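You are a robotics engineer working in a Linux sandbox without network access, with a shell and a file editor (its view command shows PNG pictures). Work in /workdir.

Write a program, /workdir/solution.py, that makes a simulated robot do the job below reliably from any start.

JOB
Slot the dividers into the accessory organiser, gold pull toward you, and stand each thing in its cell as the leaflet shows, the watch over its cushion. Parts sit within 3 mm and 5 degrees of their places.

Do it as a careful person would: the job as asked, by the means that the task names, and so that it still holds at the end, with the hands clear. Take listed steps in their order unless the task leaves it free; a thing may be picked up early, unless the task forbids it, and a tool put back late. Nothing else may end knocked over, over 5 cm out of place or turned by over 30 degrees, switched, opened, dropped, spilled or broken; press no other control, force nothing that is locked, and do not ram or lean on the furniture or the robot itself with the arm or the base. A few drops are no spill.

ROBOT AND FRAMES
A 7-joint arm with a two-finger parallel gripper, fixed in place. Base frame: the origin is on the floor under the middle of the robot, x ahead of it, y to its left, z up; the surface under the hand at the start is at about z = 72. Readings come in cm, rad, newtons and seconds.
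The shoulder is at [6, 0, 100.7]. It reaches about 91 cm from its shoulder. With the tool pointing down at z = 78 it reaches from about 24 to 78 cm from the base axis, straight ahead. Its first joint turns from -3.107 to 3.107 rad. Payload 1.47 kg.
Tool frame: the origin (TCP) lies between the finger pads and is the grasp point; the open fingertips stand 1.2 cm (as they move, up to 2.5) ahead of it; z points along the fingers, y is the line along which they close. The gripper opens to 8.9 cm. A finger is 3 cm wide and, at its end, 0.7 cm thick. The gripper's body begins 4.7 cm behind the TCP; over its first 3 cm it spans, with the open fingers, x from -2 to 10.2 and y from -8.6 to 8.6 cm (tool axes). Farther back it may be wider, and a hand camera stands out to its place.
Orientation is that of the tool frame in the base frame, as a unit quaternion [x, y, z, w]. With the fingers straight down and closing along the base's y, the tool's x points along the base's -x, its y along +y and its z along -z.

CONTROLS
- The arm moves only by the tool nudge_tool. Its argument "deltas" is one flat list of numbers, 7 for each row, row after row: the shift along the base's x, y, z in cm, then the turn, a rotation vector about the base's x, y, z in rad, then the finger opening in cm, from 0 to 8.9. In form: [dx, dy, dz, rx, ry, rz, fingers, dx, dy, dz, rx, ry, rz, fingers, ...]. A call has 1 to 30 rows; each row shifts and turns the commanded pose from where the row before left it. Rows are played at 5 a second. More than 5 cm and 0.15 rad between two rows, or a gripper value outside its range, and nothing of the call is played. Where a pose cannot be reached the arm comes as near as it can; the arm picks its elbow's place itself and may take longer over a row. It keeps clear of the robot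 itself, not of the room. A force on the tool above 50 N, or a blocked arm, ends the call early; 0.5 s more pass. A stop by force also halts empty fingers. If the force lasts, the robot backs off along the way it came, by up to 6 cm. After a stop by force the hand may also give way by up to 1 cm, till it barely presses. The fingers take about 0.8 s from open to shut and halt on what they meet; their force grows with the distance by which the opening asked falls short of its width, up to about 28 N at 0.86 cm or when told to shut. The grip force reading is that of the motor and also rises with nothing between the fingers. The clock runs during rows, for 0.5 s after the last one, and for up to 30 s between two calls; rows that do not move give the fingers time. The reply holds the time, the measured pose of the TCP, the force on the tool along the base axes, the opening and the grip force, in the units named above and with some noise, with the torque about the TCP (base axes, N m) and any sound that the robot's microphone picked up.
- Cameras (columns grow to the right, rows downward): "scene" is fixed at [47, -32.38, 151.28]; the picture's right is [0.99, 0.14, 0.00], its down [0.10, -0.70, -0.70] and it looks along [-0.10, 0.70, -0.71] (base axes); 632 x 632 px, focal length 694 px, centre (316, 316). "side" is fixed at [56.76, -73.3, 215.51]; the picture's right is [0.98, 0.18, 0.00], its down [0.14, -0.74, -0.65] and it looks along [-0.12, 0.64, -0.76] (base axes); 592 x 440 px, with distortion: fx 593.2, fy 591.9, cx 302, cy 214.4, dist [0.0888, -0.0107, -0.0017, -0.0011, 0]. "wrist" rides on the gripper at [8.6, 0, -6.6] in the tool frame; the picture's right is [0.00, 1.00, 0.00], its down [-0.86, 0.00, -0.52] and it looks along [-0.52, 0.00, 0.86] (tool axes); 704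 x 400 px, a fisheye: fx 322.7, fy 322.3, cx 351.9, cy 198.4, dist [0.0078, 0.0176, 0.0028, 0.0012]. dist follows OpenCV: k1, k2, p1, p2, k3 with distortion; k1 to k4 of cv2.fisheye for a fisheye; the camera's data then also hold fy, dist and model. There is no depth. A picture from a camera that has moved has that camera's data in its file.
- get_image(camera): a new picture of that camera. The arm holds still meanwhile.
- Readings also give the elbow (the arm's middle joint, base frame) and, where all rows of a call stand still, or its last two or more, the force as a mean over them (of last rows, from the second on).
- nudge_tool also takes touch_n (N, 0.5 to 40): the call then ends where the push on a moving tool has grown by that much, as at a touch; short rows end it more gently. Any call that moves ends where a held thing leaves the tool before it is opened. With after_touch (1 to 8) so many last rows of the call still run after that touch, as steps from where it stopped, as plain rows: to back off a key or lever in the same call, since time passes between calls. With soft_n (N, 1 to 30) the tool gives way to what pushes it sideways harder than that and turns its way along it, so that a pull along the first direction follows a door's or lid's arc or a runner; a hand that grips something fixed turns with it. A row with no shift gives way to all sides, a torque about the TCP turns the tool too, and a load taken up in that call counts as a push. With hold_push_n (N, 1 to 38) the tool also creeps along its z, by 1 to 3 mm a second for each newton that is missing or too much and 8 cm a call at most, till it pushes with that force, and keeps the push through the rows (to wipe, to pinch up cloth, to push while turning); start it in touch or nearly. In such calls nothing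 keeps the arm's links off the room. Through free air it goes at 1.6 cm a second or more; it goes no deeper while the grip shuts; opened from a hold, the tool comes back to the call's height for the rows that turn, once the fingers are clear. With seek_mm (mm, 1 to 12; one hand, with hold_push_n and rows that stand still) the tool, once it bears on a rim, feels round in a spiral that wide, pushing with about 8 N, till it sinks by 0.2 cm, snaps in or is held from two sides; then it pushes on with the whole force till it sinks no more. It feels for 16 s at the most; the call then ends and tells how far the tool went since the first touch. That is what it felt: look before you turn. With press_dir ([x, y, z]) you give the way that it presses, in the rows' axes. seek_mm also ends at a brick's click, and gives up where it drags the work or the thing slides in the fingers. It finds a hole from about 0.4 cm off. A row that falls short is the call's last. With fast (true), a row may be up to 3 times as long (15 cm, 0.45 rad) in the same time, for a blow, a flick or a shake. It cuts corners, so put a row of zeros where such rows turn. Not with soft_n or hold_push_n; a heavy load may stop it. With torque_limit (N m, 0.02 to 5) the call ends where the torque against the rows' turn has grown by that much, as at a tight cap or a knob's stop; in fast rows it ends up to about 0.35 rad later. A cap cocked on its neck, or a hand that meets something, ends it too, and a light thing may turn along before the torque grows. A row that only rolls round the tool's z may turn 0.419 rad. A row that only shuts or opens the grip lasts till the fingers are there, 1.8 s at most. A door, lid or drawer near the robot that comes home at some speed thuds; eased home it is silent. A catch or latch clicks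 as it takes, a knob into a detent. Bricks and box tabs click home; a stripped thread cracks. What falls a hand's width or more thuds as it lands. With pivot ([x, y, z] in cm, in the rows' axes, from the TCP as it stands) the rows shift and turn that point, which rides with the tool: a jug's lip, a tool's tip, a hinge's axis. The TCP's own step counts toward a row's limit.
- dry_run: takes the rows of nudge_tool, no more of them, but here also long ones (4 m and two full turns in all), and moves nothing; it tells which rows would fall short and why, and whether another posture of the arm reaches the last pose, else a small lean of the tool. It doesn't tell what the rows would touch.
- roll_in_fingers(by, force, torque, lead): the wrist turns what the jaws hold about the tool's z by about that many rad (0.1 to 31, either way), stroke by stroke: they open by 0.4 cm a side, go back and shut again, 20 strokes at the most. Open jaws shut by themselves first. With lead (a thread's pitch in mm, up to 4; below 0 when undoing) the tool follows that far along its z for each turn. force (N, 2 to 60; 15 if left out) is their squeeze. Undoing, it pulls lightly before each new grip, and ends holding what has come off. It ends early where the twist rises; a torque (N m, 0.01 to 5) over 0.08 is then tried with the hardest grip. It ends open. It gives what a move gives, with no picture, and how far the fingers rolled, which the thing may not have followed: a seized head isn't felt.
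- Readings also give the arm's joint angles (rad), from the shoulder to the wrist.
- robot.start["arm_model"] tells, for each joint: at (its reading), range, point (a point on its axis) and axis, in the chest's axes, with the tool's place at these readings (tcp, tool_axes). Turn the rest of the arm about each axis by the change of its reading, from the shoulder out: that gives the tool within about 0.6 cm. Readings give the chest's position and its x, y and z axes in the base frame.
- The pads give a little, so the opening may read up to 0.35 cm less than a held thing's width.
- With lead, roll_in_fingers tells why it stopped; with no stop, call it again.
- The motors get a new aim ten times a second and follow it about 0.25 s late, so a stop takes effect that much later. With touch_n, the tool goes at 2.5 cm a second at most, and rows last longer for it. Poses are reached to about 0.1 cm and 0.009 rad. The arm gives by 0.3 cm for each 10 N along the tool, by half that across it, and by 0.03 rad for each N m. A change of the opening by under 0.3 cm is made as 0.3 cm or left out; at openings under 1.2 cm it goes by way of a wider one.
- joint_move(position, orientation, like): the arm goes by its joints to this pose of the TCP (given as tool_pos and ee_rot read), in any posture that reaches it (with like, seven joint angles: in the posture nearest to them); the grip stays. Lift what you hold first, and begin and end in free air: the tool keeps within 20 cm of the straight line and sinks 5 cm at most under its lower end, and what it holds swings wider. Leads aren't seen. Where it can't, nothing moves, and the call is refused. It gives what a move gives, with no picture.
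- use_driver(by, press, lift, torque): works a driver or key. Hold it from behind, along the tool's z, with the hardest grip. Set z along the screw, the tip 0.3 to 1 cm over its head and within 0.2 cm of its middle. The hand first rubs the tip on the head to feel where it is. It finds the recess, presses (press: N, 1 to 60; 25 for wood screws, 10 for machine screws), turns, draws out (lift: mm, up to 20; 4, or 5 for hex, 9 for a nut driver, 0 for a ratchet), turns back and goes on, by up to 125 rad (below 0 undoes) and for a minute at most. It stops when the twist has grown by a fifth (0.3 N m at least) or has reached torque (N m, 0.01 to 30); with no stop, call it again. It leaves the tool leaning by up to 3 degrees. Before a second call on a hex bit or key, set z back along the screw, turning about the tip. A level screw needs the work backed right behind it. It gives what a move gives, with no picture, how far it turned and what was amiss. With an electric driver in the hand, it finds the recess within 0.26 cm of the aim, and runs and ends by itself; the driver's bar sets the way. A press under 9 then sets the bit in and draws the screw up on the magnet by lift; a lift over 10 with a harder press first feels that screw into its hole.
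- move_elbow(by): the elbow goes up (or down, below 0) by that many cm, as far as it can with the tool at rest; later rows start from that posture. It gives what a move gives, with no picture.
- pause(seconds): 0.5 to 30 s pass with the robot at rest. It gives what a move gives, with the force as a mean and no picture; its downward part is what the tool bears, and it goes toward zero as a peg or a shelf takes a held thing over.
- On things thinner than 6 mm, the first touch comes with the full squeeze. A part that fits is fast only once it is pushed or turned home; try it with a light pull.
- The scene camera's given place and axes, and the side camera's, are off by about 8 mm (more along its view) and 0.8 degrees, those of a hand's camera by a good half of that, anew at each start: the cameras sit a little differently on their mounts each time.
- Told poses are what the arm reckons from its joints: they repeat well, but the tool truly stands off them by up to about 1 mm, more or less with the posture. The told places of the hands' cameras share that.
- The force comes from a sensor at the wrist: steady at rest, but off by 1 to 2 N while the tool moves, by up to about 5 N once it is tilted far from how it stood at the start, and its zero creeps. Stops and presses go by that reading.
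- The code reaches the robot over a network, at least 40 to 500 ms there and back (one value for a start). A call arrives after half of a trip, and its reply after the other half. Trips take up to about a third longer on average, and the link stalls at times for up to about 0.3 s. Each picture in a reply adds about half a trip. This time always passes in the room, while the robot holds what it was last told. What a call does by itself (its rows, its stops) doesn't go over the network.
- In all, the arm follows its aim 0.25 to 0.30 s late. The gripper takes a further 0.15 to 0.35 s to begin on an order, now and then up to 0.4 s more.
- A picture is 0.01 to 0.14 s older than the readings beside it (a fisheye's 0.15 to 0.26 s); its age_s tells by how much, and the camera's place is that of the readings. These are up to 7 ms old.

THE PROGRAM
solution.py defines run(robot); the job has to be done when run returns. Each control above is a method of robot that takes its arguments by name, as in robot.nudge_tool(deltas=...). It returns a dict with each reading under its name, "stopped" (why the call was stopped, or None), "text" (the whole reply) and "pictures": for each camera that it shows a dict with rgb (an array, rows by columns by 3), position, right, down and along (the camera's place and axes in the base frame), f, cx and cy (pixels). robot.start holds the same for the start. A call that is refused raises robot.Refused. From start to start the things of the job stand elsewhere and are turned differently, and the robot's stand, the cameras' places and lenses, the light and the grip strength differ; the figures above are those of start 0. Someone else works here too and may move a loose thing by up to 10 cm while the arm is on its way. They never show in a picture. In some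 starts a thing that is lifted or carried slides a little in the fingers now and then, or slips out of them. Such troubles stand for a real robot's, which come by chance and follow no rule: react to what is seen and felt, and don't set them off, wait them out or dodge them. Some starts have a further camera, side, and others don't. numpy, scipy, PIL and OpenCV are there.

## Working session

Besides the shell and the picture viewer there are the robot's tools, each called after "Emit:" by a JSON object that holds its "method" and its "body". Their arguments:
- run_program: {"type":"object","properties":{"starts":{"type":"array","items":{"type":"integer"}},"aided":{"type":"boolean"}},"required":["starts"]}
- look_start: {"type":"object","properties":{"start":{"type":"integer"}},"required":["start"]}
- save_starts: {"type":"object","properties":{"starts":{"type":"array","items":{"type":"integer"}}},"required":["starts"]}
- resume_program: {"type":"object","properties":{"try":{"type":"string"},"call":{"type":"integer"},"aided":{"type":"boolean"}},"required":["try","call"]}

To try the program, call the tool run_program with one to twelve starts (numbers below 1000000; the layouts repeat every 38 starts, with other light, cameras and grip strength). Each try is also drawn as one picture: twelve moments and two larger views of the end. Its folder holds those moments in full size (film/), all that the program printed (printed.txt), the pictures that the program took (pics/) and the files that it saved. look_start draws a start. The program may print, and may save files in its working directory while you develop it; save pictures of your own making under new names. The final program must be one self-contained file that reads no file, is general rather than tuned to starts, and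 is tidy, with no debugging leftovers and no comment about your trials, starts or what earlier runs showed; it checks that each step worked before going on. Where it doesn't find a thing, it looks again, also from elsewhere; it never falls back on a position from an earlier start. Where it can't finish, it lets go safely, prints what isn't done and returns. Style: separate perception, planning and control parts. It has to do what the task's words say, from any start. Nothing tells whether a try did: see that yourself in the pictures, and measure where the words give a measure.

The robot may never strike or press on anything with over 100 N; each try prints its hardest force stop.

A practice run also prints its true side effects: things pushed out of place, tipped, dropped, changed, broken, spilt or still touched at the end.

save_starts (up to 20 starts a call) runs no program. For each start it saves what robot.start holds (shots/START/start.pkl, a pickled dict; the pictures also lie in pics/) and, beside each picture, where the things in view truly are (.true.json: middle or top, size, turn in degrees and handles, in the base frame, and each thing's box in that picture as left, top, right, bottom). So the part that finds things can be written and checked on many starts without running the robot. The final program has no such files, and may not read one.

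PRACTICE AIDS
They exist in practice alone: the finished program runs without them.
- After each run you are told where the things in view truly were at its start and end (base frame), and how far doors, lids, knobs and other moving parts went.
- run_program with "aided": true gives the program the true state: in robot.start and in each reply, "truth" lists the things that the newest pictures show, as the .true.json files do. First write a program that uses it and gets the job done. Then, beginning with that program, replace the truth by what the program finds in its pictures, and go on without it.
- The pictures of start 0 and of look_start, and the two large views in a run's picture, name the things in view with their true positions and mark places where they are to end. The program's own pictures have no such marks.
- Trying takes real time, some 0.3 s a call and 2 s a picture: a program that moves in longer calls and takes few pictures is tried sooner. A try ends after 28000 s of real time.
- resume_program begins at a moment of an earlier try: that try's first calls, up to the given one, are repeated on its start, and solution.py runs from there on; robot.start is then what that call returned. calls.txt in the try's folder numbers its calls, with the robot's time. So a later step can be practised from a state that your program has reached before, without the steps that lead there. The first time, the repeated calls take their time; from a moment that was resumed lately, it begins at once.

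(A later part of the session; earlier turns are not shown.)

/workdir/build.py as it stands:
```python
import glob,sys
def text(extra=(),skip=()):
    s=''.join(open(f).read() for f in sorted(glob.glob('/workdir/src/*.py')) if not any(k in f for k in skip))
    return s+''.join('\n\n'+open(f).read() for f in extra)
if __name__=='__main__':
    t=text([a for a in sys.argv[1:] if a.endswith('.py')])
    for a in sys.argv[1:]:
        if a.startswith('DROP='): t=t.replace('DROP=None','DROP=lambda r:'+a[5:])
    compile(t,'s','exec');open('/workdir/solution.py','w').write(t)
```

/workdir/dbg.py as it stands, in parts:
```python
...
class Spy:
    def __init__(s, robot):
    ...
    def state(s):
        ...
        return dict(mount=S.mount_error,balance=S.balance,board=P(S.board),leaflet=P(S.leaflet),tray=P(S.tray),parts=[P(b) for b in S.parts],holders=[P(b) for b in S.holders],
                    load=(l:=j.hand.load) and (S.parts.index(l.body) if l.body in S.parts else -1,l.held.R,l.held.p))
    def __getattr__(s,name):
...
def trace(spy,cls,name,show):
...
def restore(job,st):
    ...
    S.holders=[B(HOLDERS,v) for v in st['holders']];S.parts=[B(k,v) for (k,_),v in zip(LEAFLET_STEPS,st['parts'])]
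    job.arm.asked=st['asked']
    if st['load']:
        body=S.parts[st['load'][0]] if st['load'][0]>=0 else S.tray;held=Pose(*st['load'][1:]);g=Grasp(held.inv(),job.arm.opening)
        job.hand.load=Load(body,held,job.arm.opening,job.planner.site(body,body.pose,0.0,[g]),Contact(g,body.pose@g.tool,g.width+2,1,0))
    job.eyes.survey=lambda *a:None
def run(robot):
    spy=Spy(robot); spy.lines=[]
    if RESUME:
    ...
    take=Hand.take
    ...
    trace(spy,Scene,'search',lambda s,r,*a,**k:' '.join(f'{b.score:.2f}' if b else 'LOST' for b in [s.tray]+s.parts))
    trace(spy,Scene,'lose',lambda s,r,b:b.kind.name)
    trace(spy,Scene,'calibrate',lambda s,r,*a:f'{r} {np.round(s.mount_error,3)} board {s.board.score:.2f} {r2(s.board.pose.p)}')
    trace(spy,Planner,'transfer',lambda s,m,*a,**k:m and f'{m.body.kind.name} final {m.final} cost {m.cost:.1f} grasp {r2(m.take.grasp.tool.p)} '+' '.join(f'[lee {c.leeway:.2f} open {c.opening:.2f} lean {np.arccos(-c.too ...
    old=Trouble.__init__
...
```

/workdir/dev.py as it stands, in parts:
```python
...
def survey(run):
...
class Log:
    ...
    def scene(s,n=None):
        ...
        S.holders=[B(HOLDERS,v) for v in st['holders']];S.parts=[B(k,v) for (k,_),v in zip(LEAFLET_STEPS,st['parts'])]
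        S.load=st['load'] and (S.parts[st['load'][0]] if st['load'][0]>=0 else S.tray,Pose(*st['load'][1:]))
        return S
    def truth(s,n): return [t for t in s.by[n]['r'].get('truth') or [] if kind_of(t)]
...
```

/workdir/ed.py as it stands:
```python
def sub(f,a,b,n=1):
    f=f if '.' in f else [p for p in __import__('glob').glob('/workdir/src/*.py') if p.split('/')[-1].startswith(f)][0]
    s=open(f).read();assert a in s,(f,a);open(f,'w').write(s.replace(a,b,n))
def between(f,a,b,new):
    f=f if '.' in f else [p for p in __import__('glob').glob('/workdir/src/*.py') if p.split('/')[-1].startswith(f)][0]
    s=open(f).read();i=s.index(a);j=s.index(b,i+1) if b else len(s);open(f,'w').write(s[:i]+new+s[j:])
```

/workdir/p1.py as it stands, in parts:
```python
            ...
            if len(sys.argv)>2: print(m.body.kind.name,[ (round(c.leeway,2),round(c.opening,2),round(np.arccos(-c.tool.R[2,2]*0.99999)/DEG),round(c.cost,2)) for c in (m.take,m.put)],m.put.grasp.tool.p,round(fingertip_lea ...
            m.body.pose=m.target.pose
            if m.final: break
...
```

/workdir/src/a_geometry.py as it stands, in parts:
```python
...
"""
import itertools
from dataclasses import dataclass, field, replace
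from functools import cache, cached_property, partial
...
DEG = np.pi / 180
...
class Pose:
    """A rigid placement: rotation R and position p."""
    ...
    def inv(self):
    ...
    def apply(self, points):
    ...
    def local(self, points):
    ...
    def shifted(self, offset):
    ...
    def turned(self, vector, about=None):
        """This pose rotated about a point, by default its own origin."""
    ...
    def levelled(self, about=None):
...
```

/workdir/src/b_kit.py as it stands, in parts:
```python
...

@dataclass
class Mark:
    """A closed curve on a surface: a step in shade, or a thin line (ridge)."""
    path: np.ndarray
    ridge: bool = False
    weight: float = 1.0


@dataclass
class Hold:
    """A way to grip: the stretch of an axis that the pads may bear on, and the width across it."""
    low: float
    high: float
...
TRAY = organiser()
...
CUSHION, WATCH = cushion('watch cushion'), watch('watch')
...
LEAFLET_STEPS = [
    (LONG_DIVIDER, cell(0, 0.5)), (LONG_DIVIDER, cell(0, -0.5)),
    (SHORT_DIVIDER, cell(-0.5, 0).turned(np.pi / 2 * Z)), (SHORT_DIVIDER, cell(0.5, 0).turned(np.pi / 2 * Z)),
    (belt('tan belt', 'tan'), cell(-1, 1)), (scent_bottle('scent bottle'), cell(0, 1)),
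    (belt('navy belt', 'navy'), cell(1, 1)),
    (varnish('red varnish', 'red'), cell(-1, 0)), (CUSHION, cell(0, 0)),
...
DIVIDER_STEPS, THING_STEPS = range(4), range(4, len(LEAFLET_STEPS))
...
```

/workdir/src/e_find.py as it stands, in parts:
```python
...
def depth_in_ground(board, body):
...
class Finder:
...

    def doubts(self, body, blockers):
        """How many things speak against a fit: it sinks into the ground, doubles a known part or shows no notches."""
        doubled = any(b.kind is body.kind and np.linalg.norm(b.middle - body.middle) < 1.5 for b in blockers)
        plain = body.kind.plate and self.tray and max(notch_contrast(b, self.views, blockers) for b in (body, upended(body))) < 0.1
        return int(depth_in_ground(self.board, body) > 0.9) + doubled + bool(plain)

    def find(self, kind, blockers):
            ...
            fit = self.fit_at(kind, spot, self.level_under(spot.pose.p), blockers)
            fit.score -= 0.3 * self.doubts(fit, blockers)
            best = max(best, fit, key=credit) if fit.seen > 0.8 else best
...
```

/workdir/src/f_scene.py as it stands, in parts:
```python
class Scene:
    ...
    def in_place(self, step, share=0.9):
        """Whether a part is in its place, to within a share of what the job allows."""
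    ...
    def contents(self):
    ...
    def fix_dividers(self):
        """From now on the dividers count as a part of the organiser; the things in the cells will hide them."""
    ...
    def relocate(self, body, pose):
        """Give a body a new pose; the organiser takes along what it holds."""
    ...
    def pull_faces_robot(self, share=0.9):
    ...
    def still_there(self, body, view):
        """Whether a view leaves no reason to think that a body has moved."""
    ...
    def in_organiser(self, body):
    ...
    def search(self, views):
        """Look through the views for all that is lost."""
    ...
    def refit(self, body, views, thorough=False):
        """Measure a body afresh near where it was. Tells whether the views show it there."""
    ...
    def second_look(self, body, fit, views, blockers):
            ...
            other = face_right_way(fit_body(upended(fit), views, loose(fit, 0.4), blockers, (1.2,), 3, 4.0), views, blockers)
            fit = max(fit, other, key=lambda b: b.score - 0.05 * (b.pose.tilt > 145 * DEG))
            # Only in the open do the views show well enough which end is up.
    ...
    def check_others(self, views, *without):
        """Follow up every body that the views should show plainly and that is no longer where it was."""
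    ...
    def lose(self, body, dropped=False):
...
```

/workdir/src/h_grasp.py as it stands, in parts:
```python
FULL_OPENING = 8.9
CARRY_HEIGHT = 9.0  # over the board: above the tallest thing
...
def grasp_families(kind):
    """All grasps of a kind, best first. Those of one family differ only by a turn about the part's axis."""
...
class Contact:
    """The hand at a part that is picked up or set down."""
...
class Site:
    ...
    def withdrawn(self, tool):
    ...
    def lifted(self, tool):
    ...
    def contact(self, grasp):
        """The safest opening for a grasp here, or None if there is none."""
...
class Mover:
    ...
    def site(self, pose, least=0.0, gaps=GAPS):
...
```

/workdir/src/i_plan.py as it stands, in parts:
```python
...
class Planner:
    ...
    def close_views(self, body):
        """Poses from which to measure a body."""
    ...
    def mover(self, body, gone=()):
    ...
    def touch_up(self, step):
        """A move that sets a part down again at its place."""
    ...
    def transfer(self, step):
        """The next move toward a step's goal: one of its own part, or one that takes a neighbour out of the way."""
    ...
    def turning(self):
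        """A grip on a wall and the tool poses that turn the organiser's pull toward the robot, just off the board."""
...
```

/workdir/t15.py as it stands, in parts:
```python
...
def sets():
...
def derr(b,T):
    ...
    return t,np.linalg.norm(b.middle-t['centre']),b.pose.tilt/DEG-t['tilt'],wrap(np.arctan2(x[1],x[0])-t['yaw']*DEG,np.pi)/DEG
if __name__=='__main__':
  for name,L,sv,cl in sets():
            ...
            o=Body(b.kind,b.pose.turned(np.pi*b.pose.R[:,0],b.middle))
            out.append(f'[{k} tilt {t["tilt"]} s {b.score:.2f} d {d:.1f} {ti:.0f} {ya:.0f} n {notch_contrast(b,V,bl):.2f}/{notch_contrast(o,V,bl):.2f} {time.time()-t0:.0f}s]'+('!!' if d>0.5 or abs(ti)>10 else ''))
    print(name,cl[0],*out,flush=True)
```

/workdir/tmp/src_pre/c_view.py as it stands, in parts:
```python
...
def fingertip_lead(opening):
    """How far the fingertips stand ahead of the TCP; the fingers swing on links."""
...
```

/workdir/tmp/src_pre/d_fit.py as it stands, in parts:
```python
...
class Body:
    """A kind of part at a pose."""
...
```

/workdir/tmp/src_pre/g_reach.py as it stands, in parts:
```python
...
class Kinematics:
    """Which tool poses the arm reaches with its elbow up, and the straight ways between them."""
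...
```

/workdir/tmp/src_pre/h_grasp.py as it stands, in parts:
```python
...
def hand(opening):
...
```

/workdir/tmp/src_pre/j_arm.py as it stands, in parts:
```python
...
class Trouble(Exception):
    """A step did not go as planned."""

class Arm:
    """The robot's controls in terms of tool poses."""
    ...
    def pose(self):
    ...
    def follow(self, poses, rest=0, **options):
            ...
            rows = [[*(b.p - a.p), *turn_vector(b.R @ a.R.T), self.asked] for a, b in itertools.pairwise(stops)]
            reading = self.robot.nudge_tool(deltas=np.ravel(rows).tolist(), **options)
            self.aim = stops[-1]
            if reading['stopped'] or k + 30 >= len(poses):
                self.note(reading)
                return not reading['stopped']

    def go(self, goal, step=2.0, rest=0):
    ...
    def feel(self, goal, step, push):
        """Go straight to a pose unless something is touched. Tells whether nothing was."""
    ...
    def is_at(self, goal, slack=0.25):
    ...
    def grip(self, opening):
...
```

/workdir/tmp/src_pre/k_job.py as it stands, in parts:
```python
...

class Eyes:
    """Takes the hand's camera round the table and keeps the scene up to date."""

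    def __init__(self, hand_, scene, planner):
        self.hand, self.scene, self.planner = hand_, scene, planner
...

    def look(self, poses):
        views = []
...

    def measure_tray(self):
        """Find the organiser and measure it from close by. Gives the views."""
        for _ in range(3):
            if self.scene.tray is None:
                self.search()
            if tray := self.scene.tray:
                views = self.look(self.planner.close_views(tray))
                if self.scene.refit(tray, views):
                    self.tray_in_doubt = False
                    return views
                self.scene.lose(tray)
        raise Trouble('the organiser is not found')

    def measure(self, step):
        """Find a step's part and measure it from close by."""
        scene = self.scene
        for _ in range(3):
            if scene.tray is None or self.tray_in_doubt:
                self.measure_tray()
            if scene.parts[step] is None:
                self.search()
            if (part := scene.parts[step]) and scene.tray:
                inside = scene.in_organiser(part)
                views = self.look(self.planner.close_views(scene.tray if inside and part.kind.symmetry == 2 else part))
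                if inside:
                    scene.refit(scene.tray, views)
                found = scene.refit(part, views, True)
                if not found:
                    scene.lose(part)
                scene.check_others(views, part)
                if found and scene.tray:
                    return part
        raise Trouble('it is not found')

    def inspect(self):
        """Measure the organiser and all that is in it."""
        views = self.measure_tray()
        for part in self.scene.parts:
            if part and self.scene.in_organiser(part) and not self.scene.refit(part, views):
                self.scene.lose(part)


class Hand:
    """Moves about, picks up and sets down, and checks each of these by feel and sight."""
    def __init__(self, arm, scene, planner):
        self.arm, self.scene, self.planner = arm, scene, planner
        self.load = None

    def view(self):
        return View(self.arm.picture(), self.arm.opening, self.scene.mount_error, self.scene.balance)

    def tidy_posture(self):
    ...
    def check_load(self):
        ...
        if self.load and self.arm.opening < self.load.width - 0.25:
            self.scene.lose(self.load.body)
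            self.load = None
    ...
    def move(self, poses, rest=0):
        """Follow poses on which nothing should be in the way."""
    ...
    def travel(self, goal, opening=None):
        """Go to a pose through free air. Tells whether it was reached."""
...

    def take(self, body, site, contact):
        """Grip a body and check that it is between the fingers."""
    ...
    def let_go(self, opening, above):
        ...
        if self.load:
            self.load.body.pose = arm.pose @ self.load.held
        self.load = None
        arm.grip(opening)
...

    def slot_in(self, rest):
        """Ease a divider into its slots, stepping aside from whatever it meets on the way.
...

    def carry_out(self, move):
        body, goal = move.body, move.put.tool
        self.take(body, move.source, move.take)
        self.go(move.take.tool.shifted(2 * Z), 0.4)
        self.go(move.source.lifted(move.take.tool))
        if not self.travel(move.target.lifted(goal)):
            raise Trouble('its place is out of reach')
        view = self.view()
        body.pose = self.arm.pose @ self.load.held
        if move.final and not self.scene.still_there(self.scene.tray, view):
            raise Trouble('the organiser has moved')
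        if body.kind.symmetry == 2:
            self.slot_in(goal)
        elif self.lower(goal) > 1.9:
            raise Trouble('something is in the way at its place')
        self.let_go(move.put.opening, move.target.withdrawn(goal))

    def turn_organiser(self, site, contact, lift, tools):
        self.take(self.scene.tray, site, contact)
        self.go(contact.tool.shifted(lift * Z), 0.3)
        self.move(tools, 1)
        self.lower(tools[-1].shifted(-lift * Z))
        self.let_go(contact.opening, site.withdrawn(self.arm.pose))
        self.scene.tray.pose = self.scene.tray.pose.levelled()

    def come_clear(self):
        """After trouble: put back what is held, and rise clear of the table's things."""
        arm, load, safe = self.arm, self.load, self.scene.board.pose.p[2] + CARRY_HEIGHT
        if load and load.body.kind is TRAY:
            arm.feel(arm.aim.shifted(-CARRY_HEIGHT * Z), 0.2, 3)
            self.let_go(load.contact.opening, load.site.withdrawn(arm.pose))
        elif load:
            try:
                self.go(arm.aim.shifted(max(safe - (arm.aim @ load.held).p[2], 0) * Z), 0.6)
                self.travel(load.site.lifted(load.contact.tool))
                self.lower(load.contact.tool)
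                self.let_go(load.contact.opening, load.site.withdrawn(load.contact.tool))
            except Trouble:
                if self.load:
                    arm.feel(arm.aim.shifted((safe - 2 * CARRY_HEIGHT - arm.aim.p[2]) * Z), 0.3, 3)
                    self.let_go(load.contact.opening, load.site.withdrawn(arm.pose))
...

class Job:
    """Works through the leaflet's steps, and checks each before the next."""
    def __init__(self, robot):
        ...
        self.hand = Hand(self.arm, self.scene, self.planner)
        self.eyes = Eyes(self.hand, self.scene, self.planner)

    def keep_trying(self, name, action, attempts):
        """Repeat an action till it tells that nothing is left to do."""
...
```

```bash
cd /workdir && cat > tmp/edit3.py <<'EOF'
import sys; sys.path.insert(0,'/workdir')
from ed import *
sub('f_scene',"fit = max(fit, other, key=lambda b: b.score - 0.05 * (b.pose.tilt > 145 * DEG))","fit = other if other.score > fit.score + 0.05 else fit")
sub('j_arm','''class Arm:''','''class Impasse(Trouble):
    """No way is known to do a step."""


class Arm:''')
sub('j_arm','''            reading = self.robot.nudge_tool(deltas=np.ravel(rows).tolist(), **options)
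''','''            try:
                reading = self.robot.nudge_tool(deltas=np.ravel(rows).tolist(), **options)
            except self.robot.Refused:
                return False
''')
between('k_job',"@dataclass\nclass Load:","class Eyes:",'''@dataclass
class Load:
    """A body between the fingers."""
    body: Body
    held: Pose  # its pose in the tool frame
    width: float  # what the opening reads while it is there
    site: Site  # where it was taken from
    tool: Pose
    opening: float


''')
between('k_job',"    def __init__(self, hand_, scene","    def look(self",'''    def __init__(self, hand, scene, planner):
        self.hand, self.scene, self.planner = hand, scene, planner
        self.searches = 0
        self.tray_in_doubt = False

''')
between('k_job',"    def measure_tray(self):","class Hand:",'''    def measure_tray(self):
        """Find the organiser and measure it from close by. Gives the views."""
        for _ in range(3):
            if self.scene.tray is None:
                self.search()
            if tray := self.scene.tray:
                views = self.look(self.planner.close_views(tray))
                if self.scene.refit(tray, views):
                    self.tray_in_doubt = False
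                    return views
                self.scene.lose(tray)
        raise Impasse('the organiser is not found')

    def measure(self, step):
        """Find a step's part and measure it from close by."""
        scene = self.scene
        for looks_left in (3, 2, 1, 0):
            if scene.tray is None or self.tray_in_doubt:
                self.measure_tray()
            if scene.parts[step] is None or scene.search_due:
                self.search()
            if (part := scene.parts[step]) and scene.tray:
                inside = scene.in_organiser(part)
                views = self.look(self.planner.close_views(scene.tray if inside and part.kind.plate else part))
                if inside:
                    scene.refit(scene.tray, views)
                if not scene.refit(part, views, True):
                    scene.lose(part)
                scene.check_others(views, part)
                if scene.parts[step] and scene.tray and not (scene.search_due and looks_left > 1):
                    return part
        raise Impasse('it is not found')

    def inspect(self):
        """Measure the organiser and all that is in it."""
        views = self.measure_tray()
        for part in filter(self.scene.may_move, self.scene.contents()):
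            if not self.scene.refit(part, views):
                self.scene.lose(part)


''')
sub('k_job','''        self.load = None

    def view''','''        self.load = None
        self.sight_error = np.zeros(3)  # by how much the camera sees things beside their true places
        self.last_put = None

    def view''')
sub('k_job',"self.scene.lose(self.load.body)","self.scene.lose(self.load.body, dropped=True)")
between('k_job',"    def take(self, body","    def slot_in",'''    def reach_in(self, contact):
        """Feel the open fingers in round a part. Gives the tool pose at which to shut them, if they got there."""
        arm, tool, grasp = self.arm, contact.tool, contact.grasp
        deepest = tool @ Pose(p=grasp.sink * Z)
        free = arm.feel(tool @ Pose(p=-4 * Z), 0.5, 5) and arm.feel(tool, 0.3, 4) and (not grasp.sink or arm.feel(deepest, 0.06, 3))
        if free:
            return deepest if arm.is_at(deepest) else None
        # The fingertips advance as they shut, so they need that much room over what they touched.
        depth = tool.local(arm.pose.p)[2] - 0.03 - fingertip_lead(grasp.width) + fingertip_lead(contact.opening)
        if depth < (0.25 if grasp.sink else -0.7):
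            return None
        arm.go(tool @ Pose(p=depth * Z))
        return arm.aim

    def take(self, body, site, contact):
        """Grip a body and check that it is between the fingers."""
        arm, width, above = self.arm, contact.grasp.width, site.withdrawn(contact.tool)
        if not self.travel(above, FULL_OPENING):
            self.scene.failed_grips.append(contact.tool)
            raise Trouble('it is out of reach')
        if not self.scene.still_there(body, self.view()):
            raise Trouble('it has moved')
        arm.grip(contact.opening)
        if tool := self.reach_in(contact):
            arm.grip(width - 1)
        if not tool or abs(arm.opening - width + body.kind.give) > min(0.25 + body.kind.give, 0.45 * width):
            self.scene.failed_grips.append(contact.tool)
            self.let_go(contact.opening, above)
            raise Trouble('the grip is wrong' if tool else 'the fingers met something')
        depth = contact.tool.local(tool.p)[2]
        self.load = Load(body, (contact.grasp.tool @ Pose(p=depth * Z)).inv(), arm.opening, site, tool, contact.opening)

    def let_go(self, opening, above):
        arm = self.arm
        if self.load:
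            self.scene.relocate(self.load.body, arm.pose @ self.load.held)
        self.load = None
        arm.grip(opening)
        arm.go(arm.aim @ Pose(p=-3 * Z), 0.5)
        arm.go(above)

    def lower(self, rest):
        """Lower the load till it touches. Gives how far above its resting pose the tool then is."""
        arm = self.arm
        if arm.pose.p[2] < rest.p[2] + 1.7 or arm.feel(rest.shifted(1.5 * Z), 0.3, 4):
            arm.feel(rest.shifted(-0.9 * Z), 0.1, 3)
        self.check_load()
        return arm.pose.p[2] - rest.p[2]

''')
between('k_job',"    def carry_out(self, move):","class Job:",'''    def carry_out(self, move):
        body, arm = move.body, self.arm
        self.take(body, move.source, move.take)
        taken, across = self.load.tool, move.put.tool.R[:, 1]
        goal = (move.put.tool @ (self.load.held @ move.take.grasp.tool).inv()).shifted(-across * (across @ self.sight_error))
        self.go(taken.shifted(2 * Z), 0.4)
        self.go(move.source.lifted(taken))
        if not self.travel(move.target.lifted(goal)):
            raise Trouble('its place is out of reach')
        if not self.scene.still_there(self.scene.tray, self.view(), Body(body.kind, arm.pose @ self.load.held), body):
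            raise Trouble('the organiser has moved')
        if move.final and body.kind.plate:
            self.slot_in(goal)
        elif self.lower(goal) > 1.9:
            raise Trouble('something is in the way at its place')
        self.let_go(move.put.opening, move.target.withdrawn(goal))
        self.last_put = (body, body.middle, across) if move.final and not body.kind.plate else None

    def learn_aim(self, part):
        """The pads centre what they set down; if it is then seen beside them, the camera errs by that much."""
        if self.last_put and self.last_put[0] is part:
            _, middle, across = self.last_put
            seen = across @ (part.middle - middle)
            if abs(seen) < 0.45 and part.pose.tilt < 3 * DEG:
                self.sight_error += 0.5 * across * (seen - across @ self.sight_error)
        self.last_put = None

    def turn_organiser(self, site, contact, lift, tools):
        tray = self.scene.tray
        self.take(tray, site, contact)
        self.go(contact.tool.shifted(lift * Z), 0.3)
        self.move(tools, 1)
        self.lower(tools[-1].shifted(-lift * Z))
        self.let_go(contact.opening, site.withdrawn(self.arm.pose))
        self.scene.relocate(tray, tray.pose.levelled())

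    def come_clear(self):
        """After trouble: put back what is held, and rise clear of the table's things."""
        arm, load, safe = self.arm, self.load, self.scene.board.pose.p[2] + CARRY_HEIGHT
        if load and load.body.kind is not TRAY:
            with contextlib.suppress(Trouble):
                self.go(arm.aim.shifted(max(safe - (arm.aim @ load.held).p[2], 0) * Z), 0.6)
                self.travel(load.site.lifted(load.tool))
                self.lower(load.tool)
                self.let_go(load.opening, load.site.withdrawn(load.tool))
        if self.load:
            arm.feel(arm.aim.shifted((safe - CARRY_HEIGHT - arm.aim.p[2]) * Z), 0.2, 3)
            self.let_go(load.opening, load.site.withdrawn(arm.pose))
        arm.go(arm.aim.shifted(max(safe + 3 - arm.aim.p[2], 0) * Z), 1.0)


''')
between('k_job',"    def keep_trying(self","def run(robot)",'''    def keep_trying(self, name, action):
        """Repeat an action till it tells that nothing is left to do."""
        patience = 12
        while patience > 0:
            patience -= 1
            try:
                if action():
                    return True
            except Trouble as trouble:
                print(f'{name}: {trouble}')
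                patience -= 5 * isinstance(trouble, Impasse)
                self.hand.come_clear()
                self.eyes.tray_in_doubt = True
        return False

    def face_organiser(self):
        self.scene.check_others(self.eyes.measure_tray(), self.scene.tray)
        if self.scene.pull_faces_robot(0.6):
            return True
        if self.scene.search_due:
            self.eyes.search()
        if not (turning := self.scene.tray and self.planner.turning()):
            raise Impasse('there is no way to turn it')
        self.hand.turn_organiser(*turning)
        return False

    def place(self, step):
        scene = self.scene
        self.hand.learn_aim(self.eyes.measure(step))
        if not scene.pull_faces_robot() and self.planner.turning():
            self.face_organiser()
            self.eyes.tray_in_doubt = True
            return False
        if scene.in_place(step, 0.65):
            return True
        if scene.in_place(step):
            self.touch_ups[step] += 1
            if not (move := self.touch_ups[step] <= 2 and self.planner.touch_up(step)):
                return True
        elif not (move := self.planner.transfer(step)):
            raise Impasse('there is no way to move it')
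        self.hand.carry_out(move)
        return False

    def left_to_do(self, steps):
        return [step for step in steps if not self.scene.in_place(step)]

    def do_steps(self, steps):
        """Keep doing the earliest step that is not done, till a look at the whole shows that all are."""
        for _ in range(3):
            turns = dict.fromkeys(steps, 3)
            while due := [step for step in self.left_to_do(steps) if turns[step] > 0]:
                step, kind = due[0], LEAFLET_STEPS[due[0]][0]
                done = self.keep_trying(kind.name, partial(self.place, step))
                turns[step] -= 1 if done else 3
                if not done and (kind.plate or kind is CUSHION):  # later steps rest on this one
                    break
            self.eyes.inspect()
            if not self.left_to_do(steps):
                return True
        return False

    def work(self):
        self.eyes.survey(self.start['pictures'])
        if self.keep_trying(TRAY.name, self.face_organiser) and self.do_steps(DIVIDER_STEPS):
            self.scene.fix_dividers()
            self.do_steps(THING_STEPS)

    def run(self):
        home = self.arm.pose
        try:
            self.work()
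            self.hand.travel(home, FULL_OPENING)
        except Trouble as trouble:
            print(trouble)
            self.hand.come_clear()
        undone = [LEAFLET_STEPS[step][0].name for step in self.left_to_do(range(len(LEAFLET_STEPS)))]
        if not self.scene.pull_faces_robot():
            undone.insert(0, 'organiser with its pull toward the robot')
        print('Not in place: ' + ', '.join(undone) if undone else 'Everything is in its place.')


''')
sub('k_job',"        self.eyes = Eyes(self.hand, self.scene, self.planner)\n","        self.eyes = Eyes(self.hand, self.scene, self.planner)\n        self.touch_ups = [0] * len(LEAFLET_STEPS)\n")
sub('a_geo','import itertools\n','import contextlib\nimport itertools\n')
sub('k_job',"        if not self.scene.still_there(self.scene.tray, self.view(), Body(body.kind, arm.pose @ self.load.held), body):","        body.pose = arm.pose @ self.load.held\n        if not self.scene.still_there(self.scene.tray, self.view()):")
sub('dbg.py',"trace(spy,Planner,'transfer',lambda","for nm in ('transfer','touch_up'): trace(spy,Planner,nm,lambda")
sub('dbg.py',"job.hand.load=Load(body,held,job.arm.opening,job.planner.site(body,body.pose,0.0,[g]),Contact(g,body.pose@g.tool,g.width+2,1,0))","job.hand.load=Load(body,held,job.arm.opening,job.planner.mover(body).source,body.pose@g.tool,g.width+2)")
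sub('dbg.py',"trace(spy,Scene,'lose',lambda s,r,b:b.kind.name)","trace(spy,Scene,'lose',lambda s,r,b,**k:b.kind.name)\n    trace(spy,Hand,'learn_aim',lambda s,r,b:s.sight_error.any() and S.in_organiser(b) and f'{r2(s.sight_error)}')")
sub('dbg.py',"load=(l:=j.hand.load)","divided=S.divided,tumbled=set(S.tumbled),sight=j.hand.sight_error.copy(),load=(l:=j.hand.load)")
sub('dbg.py',"    job.arm.asked=st['asked']\n","    job.arm.asked=st['asked'];S.divided=st.get('divided',False);S.tumbled=st.get('tumbled',set());job.hand.sight_error=st.get('sight',np.zeros(3))\n")
sub('dev.py',"        S.load=st['load']","        S.divided=st.get('divided',False);S.tumbled=set(st.get('tumbled',()))\n        S.load=st['load']")
EOF
python3 tmp/edit3.py && python3 build.py && python3 - <<'EOF'
import sys;sys.path.insert(0,'/workdir')
from dev import *
for k in [TRAY]+[k for k,_ in LEAFLET_STEPS[1:3]+LEAFLET_STEPS[4:]]:
    t=time.time();f=grasp_families(k);print(k.name,len(f),sum(map(len,f)),round(time.time()-t,1))
EOF
```

```text
organiser 215 215 0.5
long divider 1898 3796 0.6
short divider 1934 3868 0.7
tan belt 465 11118 2.5
scent bottle 469 1876 0.2
navy belt 465 11118 2.6
red varnish 511 12264 0.2
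watch cushion 456 10944 0.3
white varnish 511 12264 0.2
purple ring case 507 2028 0.2
balm pot 525 12600 0.3
teal ring case 507 2028 0.3
watch 520 6094 2.0
```

```bash
cd /workdir && python3 - <<'EOF'
import sys; sys.path.insert(0,'/workdir')
from ed import *
sub('k_job',"        if not self.scene.still_there(self.scene.tray, self.view()):","        if self.scene.in_organiser(body) and not self.scene.still_there(self.scene.tray, self.view()):")
sub('/workdir/p1.py',"m.body.pose=m.target.pose","m.body.pose=m.put.tool@m.take.grasp.tool.inv()")
EOF
cat > p4.py <<'EOF'
"""offline recovery plans for the dropped dividers of run 017"""
from t15 import *
def tag(m,S):
    p=m.target.pose;t=round(p.tilt/DEG)
    k='final' if m.final else 'shelf' if S.in_organiser(Body(m.body.kind,p)) else f'tilt{t}'
    return ('scoop>' if len(m.source.gaps)==1 else 'edge>' if m.take.grasp.sink else '')+k+f' c{m.cost:.1f} lee {m.take.leeway:.1f}/{m.put.leeway:.1f}'
def simulate(S,P,k,n=7):
    out=[]
    for _ in range(n):
        t0=time.time();m=P.transfer(k)
        if not m: out.append(f'NONE({time.time()-t0:.0f}s)');break
        out.append(('' if m.body is S.parts[k] else 'CLEAR '+m.body.kind.name+' ')+tag(m,S)+f' ({time.time()-t0:.0f}s)')
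        m.body.pose=m.put.tool@m.take.grasp.tool.inv()
        if m.body.kind.plate and 120<m.body.pose.tilt/DEG<150: m.body.pose=m.body.pose.turned(-45*DEG*m.body.pose.R[:,0],m.body.pose.apply((0,-0.2,3)))
        if m.body.pose.tilt<0.1 and not S.in_organiser(m.body): S.tumbled.discard(S.parts.index(m.body))
        if m.final: break
    return ' | '.join(out)
if __name__=='__main__':
  f='tmp/dropped.pkl';D=pickle.load(open(f,'rb')) if os.path.exists(f) else {}
  for name,L,sv,cl in sets():
    if len(sys.argv)>1 and name[5:] not in sys.argv[1:]: continue
    S=L.scene(sv[1]);key=(name,cl[0])
    if key not in D:
        V=[L.view(n) for n in sv];C=[L.view(n) for n in cl[-4:]][:2];lost=[k for k in range(4) if S.parts[k] is None];T=[t for n in sv for t in L.truth(n)]
        S.search(V);D[key]={}
        for k in lost:
            if b:=S.parts[k]:
                if k==lost[-1]: S.refit(b,C,True)
                t,d,ti,ya=derr(b,T);D[key][k]=(b.pose.R,b.pose.p);print('   found',k,t['tilt'],f'{b.score:.2f} d {d:.1f} {ti:.0f} {ya:.0f}')
            else: print('   NOT FOUND',k)
        pickle.dump(D,open(f,'wb'))
    for k,v in D[key].items(): S.parts[k]=Body(LEAFLET_STEPS[k][0],Pose(*v))
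    if not D[key]: continue
    k=max(D[key]);b=S.parts[k];P=Planner(Kinematics(L.start),S)
    print(name,cl[0],k,S.tray.pose.local(b.middle).round(1),round(b.pose.tilt/DEG),simulate(S,P,k),flush=True)
EOF
rm -f tmp/dropped.pkl; (python3 p1.py "[0,4,5,19,21,23,28,32]" > tmp/p1.out 2>&1 &) ; timeout 560 python3 p4.py 0 2 3; cat tmp/p1.out
```

```text
   found 2 5 1.17 d 0.1 0 0
start0 174 2 [-23.7   7.4   2.4] 5 final c0.9 lee 1.1/0.8 (3s)
   found 2 5 1.11 d 0.1 0 1
   found 3 5 1.17 d 0.1 0 0
start0 243 3 [-23.7   7.4   2.4] 5 NONE(57s)
   found 0 10 1.08 d 0.1 -0 -0
start2 89 0 [-2.1  1.8  4.5] 10 final c0.1 lee 1.1/1.0 (3s)
   found 0 86 1.12 d 0.2 3 0
   found 1 86 1.19 d 0.1 3 0
start2 152 1 [-2.5  3.4  3.2] 89 edge>shelf c3.1 lee 1.1/0.8 (11s) | scoop>tilt0 c5.7 lee 0.4/1.1 (11s) | final c0.1 lee 1.1/1.0 (1s)
   found 0 86 1.13 d 0.2 3 0
   found 1 86 1.12 d 0.2 3 0
   found 2 109 1.18 d 0.1 -0 -0
start2 221 2 [-28.1  10.8   0.9] 109 CLEAR long divider edge>tilt90 c3.2 lee 1.1/0.6 (18s) | CLEAR long divider edge>tilt90 c3.6 lee 1.1/0.6 (16s) | edge>shelf c3.9 lee 1.1/1.0 (15s) | scoop>tilt0 c3.7 lee 1.0/1.0 (12s) | final c0.1 lee 1.1/1.0 (1s)
   found 0 90 0.97 d 0.2 3 0
   found 1 87 0.93 d 0.2 2 0
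   found 2 109 1.13 d 0.2 2 -0
   found 3 100 1.06 d 0.1 1 -0
start2 278 3 [-5.8 -0.2  4.4] 101 CLEAR long divider edge>tilt90 c3.1 lee 1.0/1.1 (13s) | scoop>tilt0 c2.6 lee 0.5/1.0 (9s) | final c0.4 lee 1.1/0.6 (2s)
   found 0 0 1.15 d 0.1 0 0
start3 166 0 [-21.4   2.5   2.7] 0 final c0.1 lee 0.8/1.0 (1s)
   found 0 0 1.09 d 0.2 0 -0
   found 1 90 1.14 d 0.1 -5 -0
start3 225 1 [-22.5  -8.1   0.3] 85 edge>shelf c4.3 lee 1.1/0.8 (13s) | scoop>tilt0 c3.7 lee 1.0/1.1 (9s) | final c0.1 lee 1.1/1.0 (1s)
   found 0 0 1.04 d 0.2 0 -0
   found 1 90 1.04 d 0.2 -1 -0
   found 2 3 1.13 d 0.1 0 1
start3 286 2 [-20.8  -3.1   1.7] 3 final c0.9 lee 0.6/1.1 (3s)
0: turn lift 0.5 n 21 c 0.0 [-3.  1.] | 0.1 | 0.1 | 0.1 | 0.9 | 1.5 | 1.0 | 1.5 | 0.0 | 0.2 | 0.0 | 1.8 | 1.9 | S 0.5 1.6 | 0.7 81
4: turn lift 0.5 n 16 c 0.0 [0. 1.] | 0.1 | 0.1 | 0.1 | 0.9 | 1.5 | S 2.0 S 4.4 1.0 | 1.5 | 0.0 | 0.2 | 0.0 | 1.7 | 1.0 | 1.6 | 0.7 73
5: turn lift 0.5 n 33 c 0.0 [-1.  4.] | 0.1 | 0.9 | 0.1 | 4.4 | 1.5 | 1.0 | 1.5 | 0.0 | 0.2 | 0.0 | S 1.6 1.5 | 1.0 | 1.7 | 0.7 60
19: turn lift 0.5 n 16 c 0.0 [0. 1.] | 0.1 | 0.1 | 0.1 | 2.2 | 1.5 | 3.8 | 1.5 | 0.0 | 0.2 | S 2.0 S 5.3 0.0 | 1.5 | 1.0 | S 2.9 1.6 | 0.7 93
21: turn lift 0.5 n 6 c 0.0 [-2.  1.] | 0.1 | 0.1 | 0.1 | 0.9 | 1.5 | 1.0 | 1.5 | 0.0 | 0.2 | 0.0 | 1.5 | 1.0 | S 1.7 1.6 | 0.7 69
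23: turn lift 0.5 n 25 c 0.0 [-2.  1.] | 0.1 | 0.1 | 0.1 | 0.9 | 2.8 | 1.0 | 1.5 | 0.0 | 0.2 | 0.0 | 1.5 | 1.0 | S 2.9 1.6 | S 5.8 0.7 66
28: turn lift 0.5 n 5 c 0.0 [-2.  1.] | 0.1 | 0.9 | 0.1 | 4.4 | 1.5 | 1.0 | 1.5 | 0.0 | 0.2 | 0.0 | 1.5 | 1.0 | S 1.3 1.6 | 0.7 69
```

```bash
cd /workdir && cat tmp/p1.out | tail -2; pgrep -af "p1.py|p4.py"; python3 - <<'EOF'
import sys; sys.path.insert(0,'/workdir')
from t15 import *
for name,L,sv,cl in sets():
    if name=='start0':
        S=L.scene(sv[1]);T={tuple(t['centre']):t for n in sv for t in L.truth(n) if 'divider' in t['name']}
        print(cl[0],[b is not None for b in S.parts[:4]],[(t['name'][:5],S.tray.pose.local(t['centre']).round(1).tolist(),t['tilt']) for t in T.values()])
EOF
cat runs/017_start0/printed.txt | head
```

```text
28: turn lift 0.5 n 5 c 0.0 [-2.  1.] | 0.1 | 0.9 | 0.1 | 4.4 | 1.5 | 1.0 | 1.5 | 0.0 | 0.2 | 0.0 | 1.5 | 1.0 | S 1.3 1.6 | 0.7 69
32: turn lift 0.5 n 19 c 0.0 [0. 1.] | 0.1 | 0.1 | 0.1 | 0.9 | 1.5 | 1.0 | 1.5 | S 6.1 0.0 | 0.2 | 0.0 | 3.0 | 1.2 | 1.6 | 0.7 64
174 [True, True, False, True] [('long ', [-0.0, -3.1, 2.8], 0), ('short', [-25.7, -4.4, 1.5], 0), ('long ', [0.1, 3.2, 2.8], 0), ('short', [-23.7, 7.5, 2.3], 5)]
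243 [True, True, False, False] [('long ', [-0.0, -3.1, 2.8], 0), ('short', [-12.5, -1.5, 3.7], 71), ('long ', [0.1, 3.2, 2.8], 0), ('short', [-23.7, 7.5, 2.3], 5)]
<drop short divider 140> [143] it slipped out of the fingers
short divider [-23.7   7.5   2.3] yaw 9 tilt 5
<drop short divider 201> [204] it slipped out of the fingers
short divider [-12.5  -1.5   3.7] yaw -49 tilt 71
calls 249 time 500 cpu 42
```

```bash
cd /workdir && python3 - <<'EOF'
import sys; sys.path.insert(0,'/workdir')
from ed import *
sub('e_find','''    def doubts(self, body, blockers):
        """How many things speak against a fit: it sinks into the ground, doubles a known part or shows no notches."""''','''    def doubt(self, body, blockers):
        """What speaks against a fit: it doubles a known part, sinks into the ground or shows no notches."""''')
sub('e_find',"return int(depth_in_ground(self.board, body) > 0.9) + doubled + bool(plain)","return doubled + 0.3 * (depth_in_ground(self.board, body) > 0.9) + 0.3 * bool(plain)")
sub('e_find',"fit.score -= 0.3 * self.doubts(fit, blockers)","fit.score -= self.doubt(fit, blockers)")
sub('e_find',"np.linalg.norm(b.middle - body.middle) < 1.5 for b in blockers","np.linalg.norm(b.middle - body.middle) < 1.2 for b in blockers")
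EOF
rm tmp/dropped.pkl; (timeout 560 python3 t15.py 0 2 3 > tmp/t15a.out 2>&1 &); timeout 560 python3 p4.py 9 12 13; cat tmp/t15a.out
```

```text
   found 0 12 1.17 d 0.3 0 0
start12 103 0 [-20.9   2.4   3.6] 12 final c0.2 lee 1.1/1.0 (2s)
   found 0 90 1.11 d 0.3 -3 0
   found 1 12 1.17 d 0.2 0 0
start12 172 1 [-21.    2.4   3.6] 12 final c2.4 lee 1.1/0.5 (5s)
   found 0 90 1.11 d 0.2 -3 0
   found 1 90 1.13 d 0.1 -2 -0
   found 2 90 1.16 d 0.2 -4 -0
start12 233 2 [-20.1  -0.9   0.3] 86 edge>shelf c4.0 lee 0.6/0.8 (13s) | scoop>tilt0 c4.1 lee 0.9/1.1 (12s) | final c0.1 lee 1.1/1.0 (1s)
   found 0 90 1.10 d 0.3 -2 0
   found 1 90 1.14 d 0.3 0 0
   found 2 125 1.06 d 0.3 -3 -0
   found 3 90 1.17 d 0.3 -3 -0
start12 302 3 [-20.1  -0.8   0.4] 87 CLEAR long divider edge>tilt90 c3.8 lee 0.3/0.5 (21s) | edge>shelf c4.0 lee 0.6/0.8 (18s) | scoop>tilt0 c3.7 lee 1.0/1.1 (10s) | final c0.1 lee 1.1/1.0 (2s)
   found 0 0 1.12 d 0.1 0 -0
start13 117 0 [-24.7  -9.7   1.5] 0 final c0.1 lee 1.1/1.0 (3s)
   found 0 0 1.01 d 0.2 0 -0
   found 1 97 1.17 d 0.2 -1 -0
start13 186 1 [-9.5 -4.3  4.4] 96 scoop>tilt0 c5.7 lee 1.7/1.1 (15s) | final c0.1 lee 1.1/1.0 (1s)
   found 0 0 1.03 d 0.2 0 -0
   found 1 97 1.12 d 0.2 -1 -0
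   found 2 0 1.17 d 0.1 0 0
start13 247 2 [-26.7   8.6   1.5] 0 CLEAR long divider edge>tilt90 c3.2 lee 0.8/1.1 (6s) | final c0.1 lee 1.1/1.0 (2s)
   found 0 97 1.02 d 0.2 0 -0
   found 1 0 1.01 d 0.2 0 -0
   found 2 0 1.13 d 0.2 0 0
   found 3 10 0.87 d 0.1 -0 0
start13 302 3 [ 0.9 -0.2  4.3] 10 final c0.1 lee 1.1/1.0 (1s)
start0 174 [2 tilt 5 s 1.14 d 0.1 0 0 n 0.21/0.02 15s]
start0 243 [2 tilt 5 s 1.11 d 0.1 0 1 n 0.34/0.03 13s] [3 tilt 71 s 1.04 d 0.1 2 0 n 0.41/0.02 61s]
start2 89 [0 tilt 10 s 1.06 d 0.2 -0 -0 n 0.26/0.04 15s]
start2 152 [0 tilt 86 s 1.12 d 0.2 3 0 n 0.79/0.01 13s] [1 tilt 87 s 1.13 d 0.2 4 0 n 0.77/0.01 30s]
start2 221 [0 tilt 86 s 1.13 d 0.2 3 0 n 0.72/0.01 13s] [1 tilt 87 s 1.14 d 0.2 3 0 n 0.74/0.01 28s] [2 tilt 109 s 1.13 d 0.2 3 -0 n 0.61/0.01 12s]
start2 278 [0 tilt 90 s 0.97 d 0.2 3 0 n 0.35/0.01 43s] [1 tilt 87 s 0.93 d 0.2 2 0 n 0.35/0.06 58s] [2 tilt 109 s 1.13 d 0.2 2 -0 n 0.48/0.01 12s] [3 tilt 100 s 1.03 d 0.1 3 -0 n 0.50/0.01 12s]
start3 166 [0 tilt 0 s 1.08 d 0.2 0 -0 n 0.25/0.02 15s]
start3 225 [0 tilt 0 s 1.09 d 0.2 0 -0 n 0.19/0.04 14s] [1 tilt 90 s 1.14 d 0.2 -3 -0 n 0.47/0.01 14s]
start3 286 [0 tilt 0 s 1.04 d 0.2 0 -0 n 0.18/0.02 12s] [1 tilt 90 s 1.04 d 0.2 -1 -0 n 0.53/0.01 45s] [2 tilt 3 s 1.05 d 0.1 -3 -0 n 0.29/0.03 14s]
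start3 351 [0 tilt 90 s 0.98 d 0.3 1 -1 n 0.43/0.01 14s] [1 tilt 127 s 0.85 d 0.2 -3 0 n 0.35/0.06 73s] [2 tilt 78 s 0.97 d 0.2 2 0 n 0.24/0.02 13s] [3 tilt 83 s 0.91 d 0.2 3 -0 n 0.43/0.01 13s]
```

```bash
cd /workdir && cat > e3.py <<'EOF'
def experiment(job,spy):
    job.eyes.survey(job.start['pictures']); job.keep_trying('tray',job.face_organiser)
    print('dividers',job.do_steps(DIVIDER_STEPS))
EOF
python3 build.py dbg.py e3.py "DROP=[0,1,2,3]"
```

```text
(no output)
```

Emit:
{"method": "run_program", "body": {"starts": [2,12,3], "aided": true}}

```text
start 2: the program ran to its end; ended at 459 s after 231 calls; force stops 0; side effects: none; picture: runs/018_start2/film.png
truly, at the start (base frame, cm): accessory organiser middle [28.9, 43.0, 75.0], turned -45.0 degrees; long divider middle [1.7, 55.5, 74.4], turned -45.0 degrees; short divider middle [6.3, 60.1, 74.4], turned -45.0 degrees; long divider middle [10.9, 64.7, 74.4], turned -45.0 degrees; short divider middle [15.5, 69.3, 74.4], turned -45.0 degrees; coiled tan belt middle [47.9, 17.5, 74.9], turned 150.0 degrees; amber scent bottle middle [59.3, 30.5, 76.5], turned -55.0 degrees; coiled navy belt middle [51.8, 34.9, 74.9], turned 113.0 degrees; red nail varnish middle [32.6, 12.4, 75.6], turned -133.0 degrees; watch cushion middle [39.2, 31.4, 75.9], turned -36.0 degrees; white nail varnish middle [65.5, 25.5, 76.5], turned -90.0 degrees; purple ring case middle [64.1, 16.7, 75.2], turned 162.0 degrees; green balm pot middle [56.6, 19.6, 75.2], turned 71.0 degrees; teal ring case middle [66.6, 40.1, 74.3], turned -83.0 degrees; gold bangle watch middle [44.5, 3.4, 73.8], turned 94.0 degrees; blue felt board middle [28.6, 42.8, 73.0], turned -45.0 degrees
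truly, at the end (base frame, cm): accessory organiser middle [28.9, 43.0, 75.0], turned -45.0 degrees; long divider middle [27.2, 41.2, 75.7], turned 135.0 degrees; short divider middle [31.9, 41.0, 75.7], turned -135.0 degrees; long divider middle [31.5, 45.7, 75.7], turned -45.0 degrees; short divider middle [26.9, 45.9, 75.7], turned -135.0 degrees; coiled tan belt middle [47.9, 17.5, 74.9], turned 150.0 degrees; amber scent bottle middle [59.3, 30.5, 76.5], turned -55.0 degrees; coiled navy belt middle [51.8, 34.9, 74.9], turned 113.0 degrees; red nail varnish middle [32.6, 12.4, 75.6], turned -133.0 degrees; watch cushion middle [39.2, 31.4, 75.9], turned -36.0 degrees; white nail varnish middle [65.5, 25.5, 76.5], turned -90.0 degrees; purple ring case middle [64.1, 16.7, 75.2], turned 162.0 degrees; green balm pot middle [56.6, 19.6, 75.2], turned 71.0 degrees; teal ring case middle [66.6, 40.1, 74.3], turned -83.0 degrees; gold bangle watch middle [44.5, 3.4, 73.8], turned 94.0 degrees; blue felt board middle [28.6, 42.8, 73.0], turned -45.0 degrees
[119] short divider: it slipped out of the fingers
dividers True
calls 231 time 458 cpu 57

start 12: the program ran to its end; ended at 429 s after 203 calls; force stops 0; side effects: none; picture: runs/018_start12/film.png
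truly, at the start (base frame, cm): accessory organiser middle [26.4, 50.0, 75.0], turned 41.0 degrees; long divider middle [-1.5, 60.0, 74.4], turned -45.0 degrees; short divider middle [3.1, 64.6, 74.4], turned -45.0 degrees; long divider middle [7.7, 69.1, 74.4], turned -45.0 degrees; short divider middle [12.3, 73.7, 74.4], turned -45.0 degrees; coiled tan belt middle [57.6, 15.0, 74.6], turned -19.0 degrees; amber scent bottle middle [53.6, 39.5, 76.5], turned 59.0 degrees; coiled navy belt middle [35.0, 27.0, 74.9], turned -68.0 degrees; red nail varnish middle [50.7, 4.1, 75.6], turned -137.0 degrees; watch cushion middle [21.9, 23.5, 75.4], turned -37.0 degrees; white nail varnish middle [32.8, 11.9, 75.6], turned 116.0 degrees; purple ring case middle [45.1, 12.5, 75.2], turned -146.0 degrees; green balm pot middle [45.0, 42.6, 75.2], turned 19.0 degrees; teal ring case middle [37.2, 18.5, 75.2], turned -69.0 degrees; gold bangle watch middle [57.6, 26.8, 73.8], turned 108.0 degrees; blue felt board middle [25.3, 47.2, 73.0], turned -45.0 degrees
truly, at the end (base frame, cm): accessory organiser middle [25.0, 48.0, 75.0], turned -45.0 degrees; long divider middle [23.2, 46.3, 75.7], turned -45.0 degrees; short divider middle [23.0, 50.9, 75.7], turned -135.0 degrees; long divider middle [27.6, 50.6, 75.7], turned -45.0 degrees; short divider middle [27.9, 46.0, 75.7], turned 45.0 degrees; coiled tan belt middle [57.6, 15.0, 74.6], turned -19.0 degrees; amber scent bottle middle [53.6, 39.5, 76.5], turned 59.0 degrees; coiled navy belt middle [35.0, 27.0, 74.9], turned -68.0 degrees; red nail varnish middle [50.7, 4.1, 75.6], turned -137.0 degrees; watch cushion middle [21.9, 23.5, 75.4], turned -37.0 degrees; white nail varnish middle [32.8, 11.9, 75.6],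 turned 116.0 degrees; purple ring case middle [45.1, 12.5, 75.2], turned -146.0 degrees; green balm pot middle [45.0, 42.6, 75.2], turned 19.0 degrees; teal ring case middle [37.2, 18.5, 75.2], turned -69.0 degrees; gold bangle watch middle [57.6, 26.8, 73.8], turned 108.0 degrees; blue felt board middle [25.3, 47.2, 73.0], turned -45.0 degrees
dividers True
calls 203 time 428 cpu 47

start 3: the program ran to its end; ended at 474 s after 248 calls; force stops 0; side effects: none; picture: runs/018_start3/film.png
truly, at the start (base frame, cm): accessory organiser middle [26.8, 44.4, 75.0], turned -132.0 degrees; long divider middle [-1.8, 59.0, 74.4], turned -45.0 degrees; short divider middle [2.8, 63.6, 74.4], turned -45.0 degrees; long divider middle [7.4, 68.2, 74.4], turned -45.0 degrees; short divider middle [12.0, 72.8, 74.4], turned -45.0 degrees; coiled tan belt middle [40.4, 8.4, 74.9], turned -145.0 degrees; amber scent bottle middle [60.2, 29.1, 76.5], turned -2.0 degrees; coiled navy belt middle [52.6, 40.9, 74.9], turned 38.0 degrees; red nail varnish middle [59.9, 47.5, 75.6], turned 121.0 degrees; watch cushion middle [38.2, 28.2, 75.9], turned 174.0 degrees; white nail varnish middle [49.4, -0.1, 75.6], turned 175.0 degrees; purple ring case middle [56.0, 10.3, 74.3], turned -60.0 degrees; green balm pot middle [51.5, 25.8, 75.2], turned -60.0 degrees; teal ring case middle [57.6, 21.3, 75.2], turned -51.0 degrees; gold bangle watch middle [37.7, 16.8, 73.8], turned -45.0 degrees; blue felt board middle [25.1, 46.3, 73.0], turned -45.0 degrees
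truly, at the end (base frame, cm): accessory organiser middle [25.4, 46.7, 75.0], turned -45.0 degrees; long divider middle [23.7, 45.1, 75.7], turned -45.0 degrees; short divider middle [28.3, 44.8, 75.7], turned -135.0 degrees; long divider middle [28.1, 49.4, 75.7], turned -45.0 degrees; short divider middle [23.4, 49.8, 75.7], turned -135.0 degrees; coiled tan belt middle [40.4, 8.4, 74.9], turned -145.0 degrees; amber scent bottle middle [60.2, 29.1, 76.5], turned -2.0 degrees; coiled navy belt middle [52.6, 40.9, 74.9], turned 38.0 degrees; red nail varnish middle [59.9, 47.5, 75.6], turned 121.0 degrees; watch cushion middle [38.2, 28.2, 75.9], turned 174.0 degrees; white nail varnish middle [49.4, -0.1, 75.6], turned 175.0 degrees; purple ring case middle [56.0, 10.3, 74.3], turned -60.0 degrees; green balm pot middle [51.5, 25.8, 75.2], turned -60.0 degrees; teal ring case middle [57.6, 21.3, 75.2], turned -51.0 degrees; gold bangle watch middle [37.7, 16.8, 73.8], turned -45.0 degrees; blue felt board middle [25.1, 46.4, 73.0], turned -45.0 degrees
[42] tray: it has moved
dividers True
calls 248 time 473 cpu 54
```

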